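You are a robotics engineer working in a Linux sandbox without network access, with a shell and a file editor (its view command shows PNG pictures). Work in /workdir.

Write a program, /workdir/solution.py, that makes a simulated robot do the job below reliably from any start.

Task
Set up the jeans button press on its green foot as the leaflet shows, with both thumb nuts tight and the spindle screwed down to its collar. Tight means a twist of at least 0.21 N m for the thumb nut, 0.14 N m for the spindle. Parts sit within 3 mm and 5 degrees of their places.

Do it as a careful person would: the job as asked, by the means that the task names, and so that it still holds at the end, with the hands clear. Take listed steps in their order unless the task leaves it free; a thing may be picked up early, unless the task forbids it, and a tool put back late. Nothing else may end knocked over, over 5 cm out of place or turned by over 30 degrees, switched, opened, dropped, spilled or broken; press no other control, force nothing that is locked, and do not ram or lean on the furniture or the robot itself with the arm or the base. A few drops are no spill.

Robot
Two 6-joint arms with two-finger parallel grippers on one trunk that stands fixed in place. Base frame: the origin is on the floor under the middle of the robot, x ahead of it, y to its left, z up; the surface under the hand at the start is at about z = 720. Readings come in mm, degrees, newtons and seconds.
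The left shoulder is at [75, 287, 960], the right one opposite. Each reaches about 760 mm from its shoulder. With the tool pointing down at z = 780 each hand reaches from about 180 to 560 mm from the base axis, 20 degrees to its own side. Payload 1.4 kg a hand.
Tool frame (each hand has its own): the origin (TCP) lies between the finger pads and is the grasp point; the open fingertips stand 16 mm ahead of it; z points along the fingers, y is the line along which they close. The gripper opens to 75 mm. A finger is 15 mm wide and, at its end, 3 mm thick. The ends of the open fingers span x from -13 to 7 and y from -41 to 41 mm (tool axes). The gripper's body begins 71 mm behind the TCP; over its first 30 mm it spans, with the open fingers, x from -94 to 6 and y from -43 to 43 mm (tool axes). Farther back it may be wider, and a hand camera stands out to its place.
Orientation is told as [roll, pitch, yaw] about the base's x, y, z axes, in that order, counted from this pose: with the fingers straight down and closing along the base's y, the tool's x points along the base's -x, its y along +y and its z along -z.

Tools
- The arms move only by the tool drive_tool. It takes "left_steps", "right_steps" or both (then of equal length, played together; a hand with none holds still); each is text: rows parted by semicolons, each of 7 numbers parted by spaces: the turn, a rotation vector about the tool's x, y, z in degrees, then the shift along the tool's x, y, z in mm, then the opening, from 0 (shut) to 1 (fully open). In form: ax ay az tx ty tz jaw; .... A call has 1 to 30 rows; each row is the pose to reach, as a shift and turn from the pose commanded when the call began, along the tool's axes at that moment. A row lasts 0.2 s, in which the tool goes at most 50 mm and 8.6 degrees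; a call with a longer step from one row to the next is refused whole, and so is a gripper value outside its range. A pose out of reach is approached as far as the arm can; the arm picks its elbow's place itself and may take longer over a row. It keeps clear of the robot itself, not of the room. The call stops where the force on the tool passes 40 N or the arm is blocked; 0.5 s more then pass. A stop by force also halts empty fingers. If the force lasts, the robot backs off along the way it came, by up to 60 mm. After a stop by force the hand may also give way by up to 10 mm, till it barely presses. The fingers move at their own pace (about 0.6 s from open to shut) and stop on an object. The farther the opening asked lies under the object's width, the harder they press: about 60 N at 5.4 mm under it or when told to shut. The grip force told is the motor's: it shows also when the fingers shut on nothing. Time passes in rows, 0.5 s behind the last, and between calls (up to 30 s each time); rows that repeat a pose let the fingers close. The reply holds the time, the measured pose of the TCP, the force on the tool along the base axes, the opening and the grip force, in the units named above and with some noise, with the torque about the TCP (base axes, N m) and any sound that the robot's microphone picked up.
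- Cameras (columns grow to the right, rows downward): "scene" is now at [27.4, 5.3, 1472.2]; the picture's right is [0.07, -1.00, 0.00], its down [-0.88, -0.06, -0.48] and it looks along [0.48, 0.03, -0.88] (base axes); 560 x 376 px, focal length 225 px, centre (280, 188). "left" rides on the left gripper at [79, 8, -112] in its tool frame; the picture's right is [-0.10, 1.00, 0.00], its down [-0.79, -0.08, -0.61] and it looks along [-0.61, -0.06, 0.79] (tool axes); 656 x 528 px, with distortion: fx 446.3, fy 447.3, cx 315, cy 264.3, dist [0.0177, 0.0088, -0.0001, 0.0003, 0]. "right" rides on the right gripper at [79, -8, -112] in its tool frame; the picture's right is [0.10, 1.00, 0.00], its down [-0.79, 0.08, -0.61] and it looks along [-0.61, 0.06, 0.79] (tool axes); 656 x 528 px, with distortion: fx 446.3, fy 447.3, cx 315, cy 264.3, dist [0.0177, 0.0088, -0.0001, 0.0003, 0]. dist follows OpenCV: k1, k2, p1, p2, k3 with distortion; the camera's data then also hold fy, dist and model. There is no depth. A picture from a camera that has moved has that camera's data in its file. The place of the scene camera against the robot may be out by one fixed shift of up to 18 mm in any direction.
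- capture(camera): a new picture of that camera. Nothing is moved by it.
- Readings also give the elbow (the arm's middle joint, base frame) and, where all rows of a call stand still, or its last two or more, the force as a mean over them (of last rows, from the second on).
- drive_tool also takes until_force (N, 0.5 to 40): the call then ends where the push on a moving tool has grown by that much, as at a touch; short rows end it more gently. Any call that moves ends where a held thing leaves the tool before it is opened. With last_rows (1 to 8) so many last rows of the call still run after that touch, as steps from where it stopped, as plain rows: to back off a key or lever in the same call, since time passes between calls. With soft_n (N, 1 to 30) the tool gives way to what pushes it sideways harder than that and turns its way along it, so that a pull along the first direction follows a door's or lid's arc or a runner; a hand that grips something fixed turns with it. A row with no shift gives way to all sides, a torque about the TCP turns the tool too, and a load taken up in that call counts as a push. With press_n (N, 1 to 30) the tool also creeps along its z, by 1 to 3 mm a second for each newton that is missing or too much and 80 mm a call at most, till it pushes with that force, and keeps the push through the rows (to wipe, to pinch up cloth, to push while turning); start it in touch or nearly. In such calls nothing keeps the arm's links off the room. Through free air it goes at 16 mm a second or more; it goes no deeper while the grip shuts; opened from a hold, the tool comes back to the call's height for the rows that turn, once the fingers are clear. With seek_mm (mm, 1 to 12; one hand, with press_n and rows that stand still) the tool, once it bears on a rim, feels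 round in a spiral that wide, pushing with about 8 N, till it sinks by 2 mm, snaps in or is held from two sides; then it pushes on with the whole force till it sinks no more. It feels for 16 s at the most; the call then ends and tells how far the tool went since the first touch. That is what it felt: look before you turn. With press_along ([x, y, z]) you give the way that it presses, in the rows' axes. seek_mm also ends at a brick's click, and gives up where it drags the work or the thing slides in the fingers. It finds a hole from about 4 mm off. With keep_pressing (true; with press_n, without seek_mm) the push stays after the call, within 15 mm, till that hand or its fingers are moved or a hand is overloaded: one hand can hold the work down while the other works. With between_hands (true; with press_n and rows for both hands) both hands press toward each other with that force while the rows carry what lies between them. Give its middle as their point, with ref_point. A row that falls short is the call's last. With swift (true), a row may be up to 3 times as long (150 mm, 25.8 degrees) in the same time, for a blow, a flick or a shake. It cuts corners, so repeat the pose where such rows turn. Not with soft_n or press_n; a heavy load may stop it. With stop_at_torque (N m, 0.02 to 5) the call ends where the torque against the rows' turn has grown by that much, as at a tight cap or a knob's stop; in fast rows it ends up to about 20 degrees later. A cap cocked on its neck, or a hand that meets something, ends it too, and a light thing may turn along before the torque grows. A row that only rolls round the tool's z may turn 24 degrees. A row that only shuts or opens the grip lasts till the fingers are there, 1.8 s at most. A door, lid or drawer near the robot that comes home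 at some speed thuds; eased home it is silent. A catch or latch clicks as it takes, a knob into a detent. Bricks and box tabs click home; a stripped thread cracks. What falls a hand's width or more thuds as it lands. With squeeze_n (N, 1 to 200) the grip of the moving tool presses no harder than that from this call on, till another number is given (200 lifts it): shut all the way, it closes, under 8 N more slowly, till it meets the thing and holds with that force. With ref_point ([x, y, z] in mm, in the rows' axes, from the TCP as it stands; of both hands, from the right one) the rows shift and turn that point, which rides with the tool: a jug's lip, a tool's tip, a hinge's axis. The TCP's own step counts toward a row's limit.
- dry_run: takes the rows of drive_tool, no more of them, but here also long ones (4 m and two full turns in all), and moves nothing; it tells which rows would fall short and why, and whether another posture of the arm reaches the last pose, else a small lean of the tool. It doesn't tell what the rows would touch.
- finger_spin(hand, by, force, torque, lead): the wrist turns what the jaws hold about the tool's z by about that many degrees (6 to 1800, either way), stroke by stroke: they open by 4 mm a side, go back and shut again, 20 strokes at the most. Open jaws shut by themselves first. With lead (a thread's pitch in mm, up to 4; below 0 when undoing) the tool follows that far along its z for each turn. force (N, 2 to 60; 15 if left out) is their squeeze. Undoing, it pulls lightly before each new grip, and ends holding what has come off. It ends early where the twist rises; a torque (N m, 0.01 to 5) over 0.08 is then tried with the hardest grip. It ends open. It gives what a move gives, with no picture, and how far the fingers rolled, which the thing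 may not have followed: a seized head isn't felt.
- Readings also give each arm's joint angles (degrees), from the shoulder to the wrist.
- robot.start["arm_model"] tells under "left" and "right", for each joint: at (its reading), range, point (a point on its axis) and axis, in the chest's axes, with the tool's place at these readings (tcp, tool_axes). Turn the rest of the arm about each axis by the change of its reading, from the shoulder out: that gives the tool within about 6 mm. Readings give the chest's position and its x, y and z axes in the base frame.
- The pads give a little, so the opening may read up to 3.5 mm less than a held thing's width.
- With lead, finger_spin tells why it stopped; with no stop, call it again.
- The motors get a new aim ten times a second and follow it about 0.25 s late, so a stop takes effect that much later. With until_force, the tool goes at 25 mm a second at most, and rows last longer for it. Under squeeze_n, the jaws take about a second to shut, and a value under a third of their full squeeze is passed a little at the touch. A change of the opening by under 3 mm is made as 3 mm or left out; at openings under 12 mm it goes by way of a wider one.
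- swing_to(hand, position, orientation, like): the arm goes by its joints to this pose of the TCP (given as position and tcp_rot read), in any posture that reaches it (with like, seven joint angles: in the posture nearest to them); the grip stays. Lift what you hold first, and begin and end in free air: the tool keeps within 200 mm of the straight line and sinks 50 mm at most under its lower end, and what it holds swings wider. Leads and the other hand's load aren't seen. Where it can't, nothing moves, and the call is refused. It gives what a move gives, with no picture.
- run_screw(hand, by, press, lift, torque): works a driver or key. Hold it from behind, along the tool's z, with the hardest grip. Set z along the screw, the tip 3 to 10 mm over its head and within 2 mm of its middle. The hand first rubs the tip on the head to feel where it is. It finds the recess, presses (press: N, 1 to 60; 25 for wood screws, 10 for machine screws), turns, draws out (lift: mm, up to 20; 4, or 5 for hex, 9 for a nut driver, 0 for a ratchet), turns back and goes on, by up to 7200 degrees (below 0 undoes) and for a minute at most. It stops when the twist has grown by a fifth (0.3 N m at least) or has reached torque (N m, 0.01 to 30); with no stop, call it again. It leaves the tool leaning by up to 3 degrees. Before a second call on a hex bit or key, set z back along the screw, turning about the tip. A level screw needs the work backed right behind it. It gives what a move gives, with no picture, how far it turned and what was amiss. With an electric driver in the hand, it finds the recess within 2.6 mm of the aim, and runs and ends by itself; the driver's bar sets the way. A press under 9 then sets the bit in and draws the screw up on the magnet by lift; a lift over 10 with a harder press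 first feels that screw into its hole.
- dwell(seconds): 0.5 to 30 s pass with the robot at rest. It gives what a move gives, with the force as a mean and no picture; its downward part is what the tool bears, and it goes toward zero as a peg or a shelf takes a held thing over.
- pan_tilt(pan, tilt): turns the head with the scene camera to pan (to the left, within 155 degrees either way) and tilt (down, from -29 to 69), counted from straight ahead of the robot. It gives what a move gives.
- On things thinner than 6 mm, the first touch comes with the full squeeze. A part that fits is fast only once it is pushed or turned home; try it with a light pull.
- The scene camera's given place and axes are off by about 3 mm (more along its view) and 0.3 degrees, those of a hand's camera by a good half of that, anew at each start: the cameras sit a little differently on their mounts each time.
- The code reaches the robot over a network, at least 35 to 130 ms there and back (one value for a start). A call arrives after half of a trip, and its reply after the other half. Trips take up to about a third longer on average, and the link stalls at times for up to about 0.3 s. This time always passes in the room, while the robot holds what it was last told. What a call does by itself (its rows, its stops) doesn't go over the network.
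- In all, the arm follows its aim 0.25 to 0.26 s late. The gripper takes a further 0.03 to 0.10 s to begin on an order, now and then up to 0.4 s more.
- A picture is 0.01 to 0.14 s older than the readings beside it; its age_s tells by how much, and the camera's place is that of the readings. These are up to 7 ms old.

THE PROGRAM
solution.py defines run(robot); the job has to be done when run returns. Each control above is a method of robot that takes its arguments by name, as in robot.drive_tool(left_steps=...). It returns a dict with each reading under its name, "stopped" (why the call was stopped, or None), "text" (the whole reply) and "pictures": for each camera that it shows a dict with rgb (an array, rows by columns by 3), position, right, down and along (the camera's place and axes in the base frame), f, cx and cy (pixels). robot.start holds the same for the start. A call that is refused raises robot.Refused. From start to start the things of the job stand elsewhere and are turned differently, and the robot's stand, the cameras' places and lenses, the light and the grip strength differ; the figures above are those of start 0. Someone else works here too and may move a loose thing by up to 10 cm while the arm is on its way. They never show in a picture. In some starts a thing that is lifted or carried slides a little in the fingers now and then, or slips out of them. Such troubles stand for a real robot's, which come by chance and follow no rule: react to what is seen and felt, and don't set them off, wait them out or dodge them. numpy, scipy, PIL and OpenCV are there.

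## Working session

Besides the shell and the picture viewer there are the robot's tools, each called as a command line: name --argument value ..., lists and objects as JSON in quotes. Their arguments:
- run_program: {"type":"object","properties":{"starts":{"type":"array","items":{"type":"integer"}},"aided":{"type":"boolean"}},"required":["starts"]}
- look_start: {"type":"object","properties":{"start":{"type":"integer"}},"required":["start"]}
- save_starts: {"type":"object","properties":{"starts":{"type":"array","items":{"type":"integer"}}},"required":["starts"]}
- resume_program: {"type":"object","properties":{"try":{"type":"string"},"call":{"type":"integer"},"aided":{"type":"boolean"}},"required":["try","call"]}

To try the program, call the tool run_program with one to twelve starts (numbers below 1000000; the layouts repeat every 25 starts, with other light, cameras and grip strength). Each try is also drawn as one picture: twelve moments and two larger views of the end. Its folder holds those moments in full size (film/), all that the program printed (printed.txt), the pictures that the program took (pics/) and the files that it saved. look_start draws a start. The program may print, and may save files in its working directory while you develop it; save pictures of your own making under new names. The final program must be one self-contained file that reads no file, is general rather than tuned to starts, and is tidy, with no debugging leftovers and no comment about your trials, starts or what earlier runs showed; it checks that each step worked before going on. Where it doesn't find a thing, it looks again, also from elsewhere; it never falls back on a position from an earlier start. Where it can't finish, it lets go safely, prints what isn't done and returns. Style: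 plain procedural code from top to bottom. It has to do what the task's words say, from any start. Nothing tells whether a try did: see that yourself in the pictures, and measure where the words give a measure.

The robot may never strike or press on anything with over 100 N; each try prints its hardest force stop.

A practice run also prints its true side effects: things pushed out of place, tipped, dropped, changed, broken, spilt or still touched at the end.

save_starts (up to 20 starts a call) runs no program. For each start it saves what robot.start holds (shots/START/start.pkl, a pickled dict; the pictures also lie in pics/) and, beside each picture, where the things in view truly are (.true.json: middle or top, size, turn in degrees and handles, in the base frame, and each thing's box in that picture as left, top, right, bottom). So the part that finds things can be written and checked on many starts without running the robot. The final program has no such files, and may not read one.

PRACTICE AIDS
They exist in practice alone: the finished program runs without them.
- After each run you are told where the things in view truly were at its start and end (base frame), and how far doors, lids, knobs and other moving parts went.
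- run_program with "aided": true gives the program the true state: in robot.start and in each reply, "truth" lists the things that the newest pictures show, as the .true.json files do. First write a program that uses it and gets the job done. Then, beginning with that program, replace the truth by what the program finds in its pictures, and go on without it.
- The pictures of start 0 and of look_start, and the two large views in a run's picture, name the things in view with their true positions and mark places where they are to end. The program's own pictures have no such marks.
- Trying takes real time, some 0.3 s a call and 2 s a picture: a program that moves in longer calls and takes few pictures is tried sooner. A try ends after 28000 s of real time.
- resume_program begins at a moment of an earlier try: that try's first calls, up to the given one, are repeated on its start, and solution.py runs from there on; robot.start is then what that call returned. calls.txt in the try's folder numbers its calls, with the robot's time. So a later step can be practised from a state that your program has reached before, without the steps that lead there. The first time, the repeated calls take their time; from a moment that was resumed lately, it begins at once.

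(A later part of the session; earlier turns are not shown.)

```bash
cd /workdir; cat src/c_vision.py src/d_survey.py
```

```text
# ---------------------------------------------------------------- pictures

FINGER_FRONT = np.array([(7, 0, -70), (7, 0, 12), (4, 0, 16), (4, 3, 16), (7, 3.5, 12), (7, 4.7, 2),
                         (7, 8, -15), (7, 11, -22), (7, 18, -36), (7, 36, -70)], float)
FINGER_PAD = np.array([(7, 0, -70), (7, 0, 12), (4, 0, 16), (-4, 0, 16), (-7, 0, 13.5), (-22.5, 0, -5),
                       (-76, 0, -70)], float)
FACES = np.r_[[(np.cos(a), np.sin(a), 0) for a in np.arange(24) * np.pi / 12], [(0, 0, 1), (0, 0, -1)]]
FAR_RIM, NEAR_RIM, BOTTOM_RIM, OUTLINE, HOLE_RIM = range(5)
EDGE_WEIGHT = np.array([1, 0.6, 0.7, 1, 0.8])


def ramp(x, zero, one):
    return np.clip((x - zero) / (one - zero), 0, 1)


def camera_pose(picture):
    U, _, V = np.linalg.svd(np.array([picture['right'], picture['down'], picture['along']]).T)
    return pose(U @ V, picture['position'])


def prepare(picture):
    """A view: the picture balanced on the table's white, its colour maps and its lens."""
    rgb = cv2.GaussianBlur(picture['rgb'].astype(np.float32), (0, 0), 0.7)
    pixels = rgb[::4, ::4].reshape(-1, 3)
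    top = pixels.max(1)
    pale = (pixels.min(1) > 0.7 * top) & (top > 70) & (top < 250)
    white = np.median(pixels[pale], 0) if pale.sum() > 200 else np.full(3, 170.0)
    rgb = rgb * (170 / white).astype(np.float32)
    r, g, b = cv2.split(cv2.GaussianBlur(rgb, (0, 0), 0.6))
    level = np.maximum(np.maximum(r, g), b) + 10
    warm = ramp((r - b) / level, 0.18, 0.35) * ramp(g / (r + 1), 0.42, 0.55)
    tint = dict(green=ramp((g - np.maximum(r, 0.85 * b)) / level, 0.07, 0.25), brass=warm, wood=warm,
                red=ramp((r - 1.6 * np.maximum(g, b)) / level, 0.1, 0.35), dark=ramp(level, 200, 20),
                black=ramp(level, 110, 70) * ramp(np.abs(r - g) + np.abs(g - b), 30, 15))
    tint['steel'] = 1 - np.clip(tint['green'] + tint['red'] + warm, 0, 1)
    return dict(rgb=rgb, tint=tint, hidden=np.zeros(r.shape, np.uint8), camera=camera_pose(picture),
                f=np.array([picture['f'], picture.get('fy', picture['f'])]),
                centre=np.array([picture['cx'], picture['cy']]), dist=np.array(picture.get('dist', np.zeros(5)), float))


def project(view, points):
    """Pixels of points given in the camera's frame."""
    x = points[:, :2] / np.maximum(points[:, 2:], 5)
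    r2 = np.minimum((x * x).sum(1, keepdims=True), 2)
    k1, k2, p1, p2, k3 = view['dist']
    x = x * (1 + r2 * (k1 + r2 * (k2 + r2 * k3))) + 2 * x[:, :1] * x[:, 1:] * [p1, p2] + (r2 + 2 * x * x) * [p2, p1]
    return x * view['f'] + view['centre']


def onto_level(view, pixel, z):
    """Where the ray through a pixel meets the height z."""
    x = np.asarray(pixel, float)
    guess = (x - view['centre']) / view['f']
    for _ in range(3):
        guess = guess + (x - project(view, np.array([[*guess * 100, 100]]))[0]) / view['f']
    ray, eye = view['camera'][:3, :3] @ [*guess, 1], view['camera'][:3, 3]
    return eye + ray * (z - eye[2]) / min(ray[2], -0.05)


def fill(image, pixels, value=1):
    cv2.fillPoly(image, [np.round(np.clip(pixels, -5000, 5000) * 16).astype(np.int32)], value, shift=4)


def finger_mask(view, mount, gap):
    """The part of a hand camera's picture that the gripper covers."""
    mask = np.zeros_like(view['hidden'])
    for side in (-1, 1):
        for face in (FINGER_FRONT, FINGER_PAD):
            fill(mask, project(view, apply(inv(mount), (face + [0, gap / 2, 0]) * [1, side, 1])))
    a, b = project(view, apply(inv(mount), [(-35, -60, -48), (-35, 60, -48)]))
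    way = (b - a) / np.linalg.norm(b - a) * 1000
    fill(mask, np.array([a - way, b + way, b + way + [0, 2000], a - way + [0, 2000]]))
    return mask


def outlines(view, model, T):
    """For each prism, the farthest first: itself, and the pixels of its nearer end and of its outline."""
    eye = inv(T)[2, 3]
    for p in sorted(model, key=lambda p: (min(eye - p['z'][0], p['z'][1] - eye, 0), p['kind'] == 'hole')):
        far, near = (project(view, apply(T, np.c_[p['rim'], np.full(len(p['rim']), z)]))
                     for z in p['z'][::1 if eye > np.mean(p['z']) else -1])
        both = near if p['kind'] == 'hole' else np.r_[far, near]
        yield p, near, cv2.convexHull(both.astype(np.float32))[:, 0]


def silhouette(view, model, place):
    mask = np.zeros_like(view['hidden'])
    for _, _, outline in outlines(view, model, inv(view['camera']) @ place):
        fill(mask, outline)
    return mask


def grown(mask, pixels):
    return cv2.dilate(mask, cv2.getStructuringElement(cv2.MORPH_ELLIPSE, (2 * pixels + 1, 2 * pixels + 1)))


def features(rgb):
    """Colour and darkness, all zero on the bare table."""
    r, g, b = cv2.split(rgb)
    total = r + g + b + 45
    return cv2.merge([3 * (r - g) / total, 2 * (g - b) / total, 0.7 * np.clip(1 - total / 555, 0, 1)])


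def search(view, model, place, span, yaws=(0,), shrink=2):
    """Slides a painted model over the picture. Returns the best likeness (1 is perfect) and that place."""
    best = (0.0, place)
    if 'features' not in view:
        seen = (view['hidden'] == 0).astype(np.float32)
        view['features'] = np.dstack([features(view['rgb']) * seen[..., None], seen])
    height, width = view['hidden'].shape
    for yaw in yaws:
        turned = flat(*place[:3, 3], yaw) @ pose(place[:3, :3], 0)
        T = inv(view['camera']) @ turned
        shapes = list(outlines(view, model, T))
        pixels = np.vstack([outline for _, _, outline in shapes])
        band = 3 * shrink
        low = np.maximum(np.floor(pixels.min(0)) - band, -span).astype(int)
        size = (np.minimum(pixels.max(0) + band, [width + span, height + span]) - low).astype(int) // shrink + 1
        if T[2, 3] < 40 or size.min() < 4:
            continue
        canvas = np.full((3 * size[1], 3 * size[0], 4), (170, 170, 170, 0), np.float32)
        for p, end, outline in shapes:
            for face, colour in zip((outline, end), PAINT[p['colour']][::-1 if abs(place[2, 2]) > 0.7 else 1]):
                fill(canvas, (face - low + 0.5) * 3 / shrink - 0.5, (*colour, 1))
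        canvas = cv2.GaussianBlur(cv2.resize(canvas, tuple(size), interpolation=cv2.INTER_AREA), (0, 0), 1.0 / shrink)
        wanted = features(canvas[..., :3].copy())
        near = grown((canvas[..., 3] > 0.3).astype(np.uint8), 3).astype(np.float32)
        steps = span // shrink
        corner = np.float32([[1, 0, steps * shrink - low[0]], [0, 1, steps * shrink - low[1]]])
        patch = cv2.warpAffine(view['features'], corner, tuple((size + 2 * steps) * shrink))
        patch = cv2.resize(patch, tuple(size + 2 * steps), interpolation=cv2.INTER_AREA)
        there, energy = patch[..., :3].copy(), (wanted ** 2).sum(2)
        likeness = 2 * cv2.matchTemplate(there, wanted, cv2.TM_CCORR) / (
            cv2.matchTemplate((there ** 2).sum(2), near, cv2.TM_CCORR)
            + cv2.matchTemplate(0.15 + 0.85 * patch[..., 3], energy, cv2.TM_CCORR) + 1e-3)
        row, column = np.unravel_index(likeness.argmax(), likeness.shape)
        if likeness[row, column] > best[0]:
            middle = apply(turned, [0, 0, np.mean(model[0]['z'])])
            pixel = project(view, apply(inv(view['camera']), [middle]))[0] + (np.array([column, row]) - steps) * shrink
            best = (float(likeness[row, column]), flat(*(onto_level(view, pixel, middle[2]) - middle)) @ turned)
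    return best


def edges(model, eye, upright):
    """Points on the edges that show from eye, with their tangents, outward ways, prisms and roles."""
    found = []

    def add(points, tangent, outward, index, role):
        n = len(points)
        found.append(np.c_[points, np.broadcast_to(tangent, (n, 3)), np.broadcast_to(outward, (n, 3)),
                           np.full(n, index), np.broadcast_to(role, n)])

    for index, p in enumerate(model):
        z0, z1 = p['z']
        if p['kind'] == 'cover' or (p['kind'] == 'under' and upright):
            continue
        out = np.c_[p['out'], np.zeros(len(p['out']))]
        along = np.cross([0, 0, 1], out)
        for z, way in ((z1, 1), (z0, -1)):
            rim = np.c_[p['rim'], np.full(len(out), z)]
            facing, end_shows = ((eye - rim) * out).sum(1) > 0, (eye[2] - z) * way > 0
            if end_shows and p['kind'] == 'hole':
                add(rim, along, -out, index, HOLE_RIM)
            elif end_shows:
                add(rim, along, out, index, np.where(facing, NEAR_RIM, FAR_RIM))
            elif p['kind'] != 'hole':
                add(rim[facing], along[facing], out[facing] + [0, 0, way], index, BOTTOM_RIM)
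        middle = p['at'] - eye[:2]
        if p['kind'] == 'hole' or p['lobes'] or np.linalg.norm(np.maximum(np.abs(middle) - p['core'], 0)) < p['radius'] + 1:
            continue
        corners = middle + p['core'] * [(1, 1), (-1, 1), (-1, -1), (1, -1)]
        ahead = np.arctan2(middle[1], middle[0])
        bearing = wrap(np.arctan2(corners[:, 1], corners[:, 0]) - ahead, 2 * np.pi)
        half = np.arcsin(np.minimum(p['radius'] / np.hypot(*corners.T), 1))
        count = max(2, int((z1 - z0) / 2))
        heights = z0 + (z1 - z0) * (np.arange(count) + 0.5) / count
        for side in (-1, 1):
            k = np.argmax(side * bearing + half)
            angle = ahead + bearing[k] + side * (half[k] + np.pi / 2)
            way = np.array([np.cos(angle), np.sin(angle), 0])
            line = np.c_[np.tile(eye[:2] + corners[k] + p['radius'] * way[:2], (count, 1)), heights]
            add(line, [0, 0, 1], way, index, OUTLINE)
    found = np.vstack(found)
    start, way = found[:, :3] @ FACES.T, (eye - found[:, :3]) @ FACES.T
    way[np.abs(way) < 1e-9] = 1e-9
    shows = np.ones(len(found), bool)
    for index, p in enumerate(model):
        if p['kind'] != 'hole':
            sides = FACES[:24, :2] @ p['at'] + np.abs(FACES[:24, :2]) @ p['core'] + p['radius']
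            t = (np.r_[sides, p['z'][1] - 0.2, -p['z'][0] - 0.2] - start) / way
            misses = np.where(way < 0, t, 0).max(1).clip(0) >= np.where(way > 0, t, 1).min(1)
            shows &= misses | (found[:, 9] == index)
    found = found[shows]
    return found[:, :3], found[:, 3:6], found[:, 6:9], found[:, 9].astype(int), found[:, 10].astype(int)


def edge_field(view):
    """The picture's edges at half size, each as the cosine and sine of twice its direction."""
    dx, dy = (cv2.Sobel(view['rgb'], cv2.CV_32F, *order, scale=0.125) for order in ((1, 0), (0, 1)))
    energy = (dx * dx + dy * dy).sum(2) + 1e-3
    strength = ramp(np.sqrt(energy) / (view['rgb'].mean(2) + 30), 0.02, 0.08) * (view['hidden'] == 0) / energy
    field = np.dstack([(dy * dy - dx * dx).sum(2), -2 * (dx * dy).sum(2)]) * strength[..., None]
    return cv2.GaussianBlur(field.astype(np.float32), (0, 0), 1.5)[::2, ::2]


def search_edges(view, field, model, place, span):
    """Slides the model's edges over the picture's. Returns the best likeness and that place."""
    T = inv(view['camera']) @ place
    points, tangents = edges(model, inv(T)[:3, 3], lean_of(place) < 45)[:2]
    pixels = project(view, apply(T, points))
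    angles = 2 * np.arctan2(*(project(view, apply(T, points + tangents)) - pixels).T[::-1])
    spots = np.round(np.clip(pixels, -200, 900) / 2).astype(int)
    low, size, steps = spots.min(0), np.ptp(spots, axis=0) + 1, span // 2
    wanted = np.zeros((*size[::-1], 2), np.float32)
    np.add.at(wanted, tuple((spots - low).T[::-1]), np.c_[np.cos(angles), np.sin(angles)])
    patch = cv2.warpAffine(field, np.float32([[1, 0, steps - low[0]], [0, 1, steps - low[1]]]), tuple(size + 2 * steps))
    _, likeness, _, shift = cv2.minMaxLoc(cv2.matchTemplate(patch, wanted, cv2.TM_CCORR))
    middle = apply(place, points.mean(0))
    pixel = project(view, apply(inv(view['camera']), [middle]))[0] + 2 * (np.array(shift) - steps)
    return likeness / len(points), flat(*(onto_level(view, pixel, middle[2]) - middle)) @ place


def sample(image, pixels):
    return cv2.remap(image, pixels.astype(np.float32), None, cv2.INTER_LINEAR, borderMode=cv2.BORDER_REPLICATE)


def match_edges(view, model, T, reach, hidden):
    """Looks across each edge of the model for the picture's edge, up to reach pixels away."""
    points, tangents, outward, index, role = edges(model, inv(T)[:3, 3], lean_of(view['camera'] @ T) < 45)
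    pixels = project(view, apply(T, points))
    shows = ((pixels > 4) & (pixels < np.array(hidden.shape[::-1]) - 5)).all(1)
    shows[shows] = hidden[tuple(np.round(pixels[shows, ::-1]).astype(int).T)] == 0
    if shows.sum() < 8:
        return None
    points, tangents, outward, index, role, pixels = (a[shows] for a in (points, tangents, outward, index, role, pixels))
    along = project(view, apply(T, points + 0.2 * tangents)) - pixels
    along /= np.linalg.norm(along, axis=1, keepdims=True) + 1e-9
    normal = np.c_[-along[:, 1], along[:, 0]]
    normal[((project(view, apply(T, points + 0.2 * outward)) - pixels) * normal).sum(1) < 0] *= -1
    steps = np.arange(-2 * reach - 6, 2 * reach + 7) * 0.5
    grid = pixels[:, None] + steps[None, :, None] * normal[:, None]
    profile = sum(sample(view['rgb'], grid + k * along[:, None]) for k in (-1.2, 0, 1.2)) / 3
    slope = np.linalg.norm(profile[:, 7:-5] - profile[:, 5:-7], axis=2)
    contrast = slope / ((profile[:, 7:-5] + profile[:, 5:-7]).mean(2) / 2 + 30)
    likely = np.ones_like(slope)
    for i in np.unique(index):
        p, mine = model[i], index == i
        dark_hole = p['kind'] == 'hole' and p['colour'] == 'black'
        tint = sample(view['tint']['dark' if dark_hole else p['colour']], grid[mine])
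        inside, outside = tint[:, 1:-11], tint[:, 11:-1]
        if dark_hole:
            likely[mine] = np.clip(0.15 + 4 * (outside - inside), 0.1, 1)
        elif p['colour'] == 'steel':
            likely[mine] = np.clip(0.6 + inside - outside, 0.1, 1)
        else:
            likely[mine] = np.where(role[mine, None] == NEAR_RIM, 0.7 * np.minimum(inside, outside),
                                    np.clip(1.75 * inside - 1.5 * outside, 0, 1))
    peak = np.zeros_like(slope, bool)
    peak[:, 1:-1] = (slope[:, 1:-1] >= slope[:, :-2]) & (slope[:, 1:-1] > slope[:, 2:])
    steps = steps[6:-6]
    score = peak * likely * contrast / (contrast + 0.12) * np.exp(-0.5 * (steps / (0.8 * reach)) ** 2)
    score *= sample(hidden, grid[:, 6:-6]) == 0
    rows, best = np.arange(len(score)), score.argmax(1).clip(1, len(steps) - 2)
    before, at, after = (slope[rows, best + k] for k in (-1, 0, 1))
    shift = steps[best] + 0.25 * np.clip((before - after) / np.minimum(before - 2 * at + after, -1e-6), -1, 1)
    weight = np.where(score[rows, best] > 0.08, np.minimum(score[rows, best] / 0.5, 1), 0) * EDGE_WEIGHT[role]
    return dict(points=points, normal=normal, pixels=pixels + shift[:, None] * normal, weight=weight, index=index)


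def edge_errors(view, T, match):
    """How far each matched edge lies from the model's, and how that changes with the model's pose."""
    points = apply(T, match['points'])
    scaled = match['normal'] * view['f']
    z = points[:, 2:]
    slope = np.c_[scaled / z, -(scaled * points[:, :2]).sum(1, keepdims=True) / z ** 2] @ T[:3, :3]
    errors = ((match['pixels'] - project(view, points)) * match['normal']).sum(1)
    return errors, np.c_[slope, np.radians(np.cross(match['points'], slope))]


def fit(view, model, expected, sigma, start=None, reaches=(10, 6, 4, 3, 2), hidden=None):
    """The place at which the model's edges lie on the picture's. Sigma tells how sure the expected place is,
    along and about the base's axes."""
    hidden = view['hidden'] if hidden is None else hidden
    level = np.kron(np.eye(2), expected[:3, :3]) / np.array(sigma, float)[:, None]
    prior = level.T @ level
    T0 = inv(view['camera']) @ expected
    T = T0 if start is None else inv(view['camera']) @ start
    for reach in reaches:
        match = match_edges(view, model, T, reach, hidden)
        if match is None:
            return dict(place=expected, good=0, share=0.0)
        for scale in (0.6, 0.35, 0.25):
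            errors, J = edge_errors(view, T, match)
            weight = match['weight'] / (1 + (errors / max(scale * reach, 0.5)) ** 2) ** 2 / max(1, 0.1 * reach ** 2)
            info = J.T @ (J * weight[:, None])
            T = T @ twist(np.linalg.solve(info + prior, J.T @ (weight * errors) - prior @ untwist(inv(T0) @ T)))
    good = (np.abs(edge_errors(view, T, match)[0]) < 1) & (match['weight'] > 0)
    view.setdefault('drawn', []).append((T, dict(points=match['points'].astype(np.float16)), good))  #D
    return dict(place=view['camera'] @ T, info=info, good=int(good.sum()), share=good.mean())


# ---------------------------------------------------------------- finding things with the head camera

def blobs(view):
    """The coloured patches within the arms' range: their colour, middle and area in square mm."""
    tint = view['tint']
    red = tint['red'] > 0.3
    for colour, mask in (('green', tint['green'] > 0.4), ('red', red), ('black', tint['black'] > 0.3),
                         ('warm', (tint['wood'] > 0.3) & (grown(red.astype(np.uint8), 2) == 0))):
        closed = cv2.morphologyEx(np.uint8(mask & (view['hidden'] == 0)), cv2.MORPH_CLOSE, np.ones((3, 3), np.uint8))
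        _, _, stats, middles = cv2.connectedComponentsWithStats(closed)
        for area, pixel in zip(stats[1:, 4], middles[1:]):
            middle = onto_level(view, pixel, TABLE + 15)
            scale = np.linalg.norm(middle - view['camera'][:3, 3]) / view['f'][0]
            reach = min(np.hypot(*(middle - arm_base(hand))[:2]) for hand in SIDE)
            if middle[0] > 150 and abs(middle[1]) < 560 and reach < 820 and STATE['surroundings'][1][tuple(cells(middle))] > 0:
                yield colour, middle, area * scale ** 2


# What a patch may be: name, colour, least and most area, turn after which it looks the same.
SIGHTS = [('foot', 'green', 6000, 26000, 180), ('bridge', 'green', 1200, 9000, 180), ('sleeve', 'red', 150, 2600, 0),
          ('nut', 'warm', 150, 2200, 0), ('block', 'warm', 3500, 18000, 360), ('rest', 'warm', 250, 9000, 180)]


def sightings(view, shrink=1):
    """What a view shows of the kit, the best likeness first: (likeness, name, place)."""
    seen = []
    for colour, middle, area in blobs(view):
        for name, wanted, least, most, period in SIGHTS:
            if colour != wanted or not least < area < most:
                continue
            likeness, place = search(view, model_of(name), flat(*middle[:2], TABLE), (12 if period else 3) * shrink,
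                                     range(0, max(period, 1), 15), shrink)
            if period and likeness > 0.5:
                likeness, place = search(view, model_of(name), place, 2 * shrink, range(-9, 10, 3), shrink)
            seen.append((likeness, name, place))
    kept = []
    for sight in sorted(seen, key=lambda s: -s[0]):
        if sight[0] > 0.55 and all(apart(sight[2], other[2]) > 24 for other in kept):
            kept.append(sight)
    return kept


CELL = 5.0
MAP_CORNER, MAP_SIZE = np.array([0.0, -900.0]), (200, 360)


def cells(points):
    return np.clip(np.round((points[..., :2] - MAP_CORNER) / CELL).astype(int), 0, np.array(MAP_SIZE) - 1)


def map_surroundings(view, known):
    """Distance maps to the low and to the tall things that are no part of the job: trays, cards and walls."""
    grey = view['rgb'].mean(2)
    lines = cv2.morphologyEx(grey, cv2.MORPH_BLACKHAT, np.ones((5, 5), np.uint8)) > 7
    bare = (grey > 105) & (np.ptp(view['rgb'], axis=2) < 22) & ~lines
    for model, place in known:
        bare |= grown(silhouette(view, model, place), 5) > 0
    bare = cv2.morphologyEx(bare.astype(np.uint8), cv2.MORPH_OPEN, np.ones((9, 9), np.uint8))
    ground = np.c_[np.indices(MAP_SIZE).reshape(2, -1).T * CELL + MAP_CORNER, np.full(np.prod(MAP_SIZE), TABLE)]
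    free = sample(bare, project(view, apply(inv(view['camera']), ground)).reshape(*MAP_SIZE, 2))
    own = [place[:2, 3] for _, place in known] + [(x, y) for x in (0, 300) for y in (-400, 400)]
    cv2.fillConvexPoly(free, cv2.convexHull(cells(np.array(own))[:, ::-1].astype(np.int32)), 1)
    labels = cv2.connectedComponents(free, connectivity=4)[1]
    _, labels, stats, _ = cv2.connectedComponentsWithStats((labels != labels[tuple(cells(known[0][1][:2, 3]))]).astype(np.uint8))
    tall = (stats[:, 2:4].max(1) * CELL > 300)[labels] & (labels > 0)
    return [cv2.distanceTransform((~mask).astype(np.uint8), cv2.DIST_L2, 5) * CELL for mask in (labels > 0, tall)]
```

```bash
cd /workdir; cat src/e_calib.py src/f_motion.py
```

```text
# ---------------------------------------------------------------- where the hands truly are

# The unknown errors: for each arm six joint offsets and the camera's seat, then the foot's x, y, yaw and z.
OFFSETS = {'left': slice(0, 6), 'right': slice(12, 18)}
SEATS = {'left': slice(6, 12), 'right': slice(18, 24)}
ERROR_SIZES = np.r_[np.tile([0.8, 0.8, 1.2, 2.2, 1.3, 2.7, 1.7, 1.7, 2.2, 0.22, 0.22, 0.22], 2), 14, 14, 3, 2]
GIVE = np.array([0, 0.04, 0, 0.55, 0.2, 0.1])   # degrees for each N m, not shown in the readings


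def sag(hand, q):
    """How far the joints give under the arm's weight and its load."""
    T, axes, points = chain(hand, q)
    centres = np.array([(points[1] + points[2]) / 2, (points[2] + points[3]) / 2, points[3], points[4],
                        points[4] + 70 * T[:3, 2], apply(T, [79, 0, -112]), T[:3, 3]])
    masses = np.array([1.3, 1.0, 0.45, 0.4, 0.65, 0.08, STATE['load'][hand]])
    levers = np.cross(axes[:, None], centres[None] - points[:, None])[..., 2]
    return -9.81e-3 * GIVE * ((levers * (np.arange(6)[:, None] <= [1, 2, 3, 4, 5, 5, 5])) @ masses)


def read_pose(hand):
    reply = STATE['reply']
    R = Rotation.from_euler('xyz', reply[hand + '_tcp_rot'], degrees=True).as_matrix()
    return pose(R @ DOWN, reply[hand + '_position'])


def true_joints(hand, read):
    q = joints(hand, read)
    return q + STATE['errors'][OFFSETS[hand]] + sag(hand, q)


def read_joints(hand, T):
    q = joints(hand, T) - STATE['errors'][OFFSETS[hand]]
    return q - sag(hand, q)


def tool(hand):
    return chain(hand, true_joints(hand, read_pose(hand)))[0]


def mount(hand):
    return STATE['mount'][hand] @ twist(STATE['errors'][SEATS[hand]])


def foot_place():
    x, y, yaw, z = STATE['errors'][24:]
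    return STATE['foot'] @ flat(x, y, z, yaw)


def swings(axes, points, T):
    """How T moves, in its own frame, for each degree about each of the axes."""
    return np.r_[T[:3, :3].T @ np.radians(np.cross(axes, T[:3, 3] - points)).T, T[:3, :3].T @ axes.T]


def solve_errors():
    """Finds the errors with which all pictures of the foot agree best."""
    for step in range(4):
        normal = np.diag(1 / ERROR_SIZES ** 2)
        pull = -normal @ STATE['errors']
        foot = foot_place()
        for hand, q, seen, info in STATE['foot views']:
            T, axes, points = chain(hand, q + STATE['errors'][OFFSETS[hand]])
            camera = T @ mount(hand)
            by_joints = swings(axes, points, foot)
            J = np.zeros((6, 28))
            J[:, OFFSETS[hand]] = by_joints
            J[:, SEATS[hand]] = np.c_[np.r_[foot[:3, :3].T @ camera[:3, :3], np.zeros((3, 3))],
                                      swings(camera[:3, :3].T, camera[:3, 3], foot)]
            J[[0, 1, 5, 2], [24, 25, 26, 27]] = -1
            miss = untwist(inv(foot) @ camera @ seen)
            noise = 0.08 ** 2 * by_joints @ by_joints.T + np.diag([0.2, 0.2, 0.2, 0.05, 0.05, 0.05]) ** 2
            weight = np.linalg.inv(np.linalg.inv(info + 1e-4 * np.eye(6)) + noise)
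            if step > 1:
                weight /= 1 + miss @ weight @ miss / 30
            normal += J.T @ weight @ J
            pull -= J.T @ weight @ miss
        STATE['errors'] = STATE['errors'] + np.linalg.solve(normal, pull)


def look(hand):
    """A view from the hand's camera, placed where the camera truly is."""
    STATE['reply'] = STATE['robot'].dwell(seconds=0.5)
    view = prepare(STATE['robot'].capture(camera=hand)['pictures'][hand])
    view['joints'] = true_joints(hand, view['camera'] @ inv(STATE['mount'][hand]))
    view['tool'] = chain(hand, view['joints'])[0]
    view['camera'] = view['tool'] @ mount(hand)
    view['hand'], view['hidden'] = hand, grown(finger_mask(view, mount(hand), gap_of(hand)), 6)
    keep(hand, view)  #D
    return view



# ---------------------------------------------------------------- moving

FULL_GAP = 75.0
FRICTION = np.array([0.17, 0.8, 0.55, 0.45, 0.5, 0.42])   # degrees by which a moving joint trails its command
STIFFNESS = np.array([1.4, 1.4, 1.4, 0.2, 0.2, 0.2])       # N m for each degree


def gap_of(hand):
    return STATE['reply'][hand + '_finger_gap']


def line(A, B, step=30.0):
    """Poses on the straight way from A to B."""
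    way = untwist(inv(A) @ B)
    count = int(max(1, np.ceil(np.linalg.norm(way[:3]) / step - 0.01), np.ceil(np.linalg.norm(way[3:]) / 6.5)))
    return [A @ twist(way * (i + 1) / count) for i in range(count)]


def lag(hand):
    return joints(hand, STATE['command'][hand]) - joints(hand, read_pose(hand))


def drive(hand, commands, gap=None, **options):
    """Sends poses as the motors read them. Returns why the robot stopped early, or None."""
    STATE['gap'][hand] = STATE['gap'][hand] if gap is None else float(np.clip(gap, 0, FULL_GAP))
    poses = []
    for command in commands:
        last = poses[-1] if poses else STATE['command'][hand]
        way = untwist(inv(last) @ command)
        poses += line(last, command) if np.linalg.norm(way[:3]) > 48 or np.linalg.norm(way[3:]) > 8.3 else [command]
    while poses:
        start, rows = STATE['command'][hand], []
        while poses and len(rows) < 30 and not (rows and np.linalg.norm(rows[-1][3:]) > 165):
            rows.append(untwist(inv(start) @ poses.pop(0)))
        text = '; '.join(' '.join('%.4f' % v for v in (*row[3:], *row[:3], STATE['gap'][hand] / FULL_GAP)) for row in rows)
        reply = STATE['reply'] = STATE['robot'].drive_tool(**{hand + '_steps': text}, **options)
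        STATE['command'][hand] = start @ twist(rows[-1])
        trace(hand, options)  #D
        if reply['stopped'] or 'short by' in reply['text']:
            STATE['command'][hand], STATE['strain'][hand] = read_pose(hand), np.zeros(6)
            STATE['adrift'] = set(SIDE)
            say('  STOP', reply['stopped'], extra(reply)[:170])  #D
            return reply['stopped'] or 'a pose was out of reach'
    return None


def strain(hand, q, force):
    """How far the commands have to lead the joints for the tool to push with this force."""
    T, axes, points = chain(hand, q)
    return np.cross(axes, T[:3, 3] - points) @ force / 1000 / STIFFNESS


def follow(hand, path, gap=None, force=(0, 0, 0), learn=0.0):
    """Leads the tool through true poses, with each joint's command ahead by its friction and by the force."""
    last, command = joints(hand, read_pose(hand)), joints(hand, STATE['command'][hand]) - STATE['strain'][hand]
    way, commands = np.zeros(6), []
    for T, push in zip(path, np.broadcast_to(force, (len(path), 3))):
        q = read_joints(hand, T)
        if q[2] < min(JOINT_LOW[2] - 3, last[2] - 1):
            return 'a pose is out of reach'
        moves = np.abs(q - last) > 0.04
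        way[moves], last[moves] = np.sign(q - last)[moves], q[moves]
        lead = STATE['bias'][hand] + strain(hand, q, [0, 0, 9.81 * STATE['load'][hand]]) + FRICTION * way
        command = np.where(way != 0, last + lead, command)
        pushing = strain(hand, q, push)
        commands.append(chain(hand, command + pushing)[0])
    STATE['strain'][hand] = pushing
    stopped = drive(hand, commands, gap)
    if not stopped:
        STATE['bias'][hand] += learn * np.abs(way) * np.clip(last - joints(hand, read_pose(hand)), -3, 3)
    return stopped


def glide(hand, path, gap=None, learn=0.3):
    """A move through free air. What is missed at its end corrects the next commands."""
    stopped = follow(hand, path, gap, learn=learn)
    if stopped:
        raise Trouble('the %s hand was stopped: %s' % (hand, stopped))


def move(hand, goal, gap=None, step=30.0):
    glide(hand, line(tool(hand), goal, step), gap)


def pose_error(T, goal, point):
    """How far a point that rides with the tool lies from its goal, and with less weight how far the tool is turned."""
    return np.r_[apply(goal, point) - apply(T, point), untwist(goal @ inv(T))[3:] * [0.15, 0.15, 0.7]]


def miss(hand, goal, point):
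    return np.linalg.norm(np.delete(pose_error(tool(hand), goal, point), 2))


def sparing(hand, goal, point):
    """A pose that puts the point where goal does, but leaves alone the joints with play where they are nearly right."""
    now, q = true_joints(hand, read_pose(hand)), joints(hand, goal)
    free = np.ones(6, bool)
    for joint, near in ((0, 0.3), (4, 0.15), (5, 0.3)):
        if abs(q[joint] - now[joint]) < near:
            q[joint], free[joint] = now[joint], False
            T, axes, points = chain(hand, q)
            rates = np.c_[np.radians(np.cross(axes, apply(T, point) - points)), axes * [0.15, 0.15, 0.7]]
            q[free] += np.linalg.lstsq(rates[free].T, pose_error(T, goal, point), rcond=1e-3)[0]
    return chain(hand, q)[0]


def come_down(hand, goal, point=(0, 0, 0), tolerance=0.8, tries=4):
    """Comes down to goal from just above, again until it hits: only so does friction repeat itself."""
    for attempt in range(tries):
        end = sparing(hand, goal, point)
        above = raised(hand, end, end[2, 3] + 10)
        glide(hand, line(tool(hand), above, 10) + line(above, end, 2.5), learn=0.7 if attempt == 0 else 0.5)
        if miss(hand, goal, point) < tolerance and abs(tool(hand)[2, 3] - goal[2, 3]) < 2.2:
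            break
    say('    down', attempt, apply(tool(hand), point) - apply(goal, point), round(np.linalg.norm(untwist(inv(goal) @ tool(hand))[3:]), 2))  #D


def resync(hand):
    """After a stop the commanded pose is unknown, so it is set anew. Only in free air."""
    if hand in STATE['adrift']:
        T = read_pose(hand)
        angles = Rotation.from_matrix(T[:3, :3] @ DOWN).as_euler('xyz', degrees=True)
        try:
            STATE['reply'] = STATE['robot'].swing_to(hand=hand, position=T[:3, 3].tolist(), orientation=angles.tolist())
        except STATE['robot'].Refused:
            say('  swing refused')  #D
            return
        STATE['command'][hand], STATE['bias'][hand], STATE['strain'][hand] = T, np.zeros(6), np.zeros(6)
        STATE['adrift'].discard(hand)


def raised(hand, T, z):
    """The pose at height z or above, shifted and tilted as far as the joints and the robot's body demand."""
    T = flat(z=max(0, z - T[2, 3])) @ T
    inward = apply(flat(yaw=heading(hand, T[:3, 3])), [-8, 0, 0])
    for _ in range(15):
        if joints(hand, T)[2] < JOINT_LOW[2] + 6:
            T = flat(*inward) @ T
        elif off_body(hand, T) < 20:
            T = flat(x=6) @ T
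    q, offsets = joints(hand, T), STATE['errors'][OFFSETS[hand]]
    q[3:5] = np.clip(q, JOINT_LOW + offsets - 1, JOINT_HIGH + offsets + 1)[3:5]
    return chain(hand, q)[0]


def clear_height():
    """With the TCP this high, an empty hand passes over everything."""
    return TABLE + (245 if 'spindle' in fitted_names() else 170)


def travel(hand, goal, gap=None, higher=0.0):
    """Goes up, over by the joints and down to the goal."""
    z = clear_height() + higher
    here = tool(hand)
    up, over = raised(hand, here, z), raised(hand, goal, z)
    path = line(here, up) if up[2, 3] > here[2, 3] + 3 else []
    if hand in STATE['adrift']:
        if path:
            follow(hand, path)
        resync(hand)
        up = raised(hand, tool(hand), z)
        path = line(tool(hand), up)
    a, b = joints(hand, up), joints(hand, over)
    count = int(np.ceil(max(np.abs(b - a).max() / 5, np.linalg.norm(up[:3, 3] - over[:3, 3]) / 35, 1)))
    for share in np.arange(1, count + 1) / count:
        path.append(raised(hand, chain(hand, a + (b - a) * share)[0], z - 5))
    if over[2, 3] > goal[2, 3] + 1:
        path += line(over, goal)
    glide(hand, path, gap)


def rest_pose(hand):
    return pose(aim(0, 25), [300, 340 * SIDE[hand], 1090])


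def parked(hand):
    return np.linalg.norm(tool(hand)[:3, 3] - rest_pose(hand)[:3, 3]) < 40


def park(hand):
    """Takes the hand out of the head camera's view and the other hand's way."""
    if not parked(hand):
        travel(hand, rest_pose(hand), higher=40)
        STATE['adrift'].add(hand)


def set_fingers(hand, gap, squeeze=None):
    options = {} if squeeze is None else dict(squeeze_n=squeeze)
    drive(hand, [STATE['command'][hand]] * 2, gap, **options)
```

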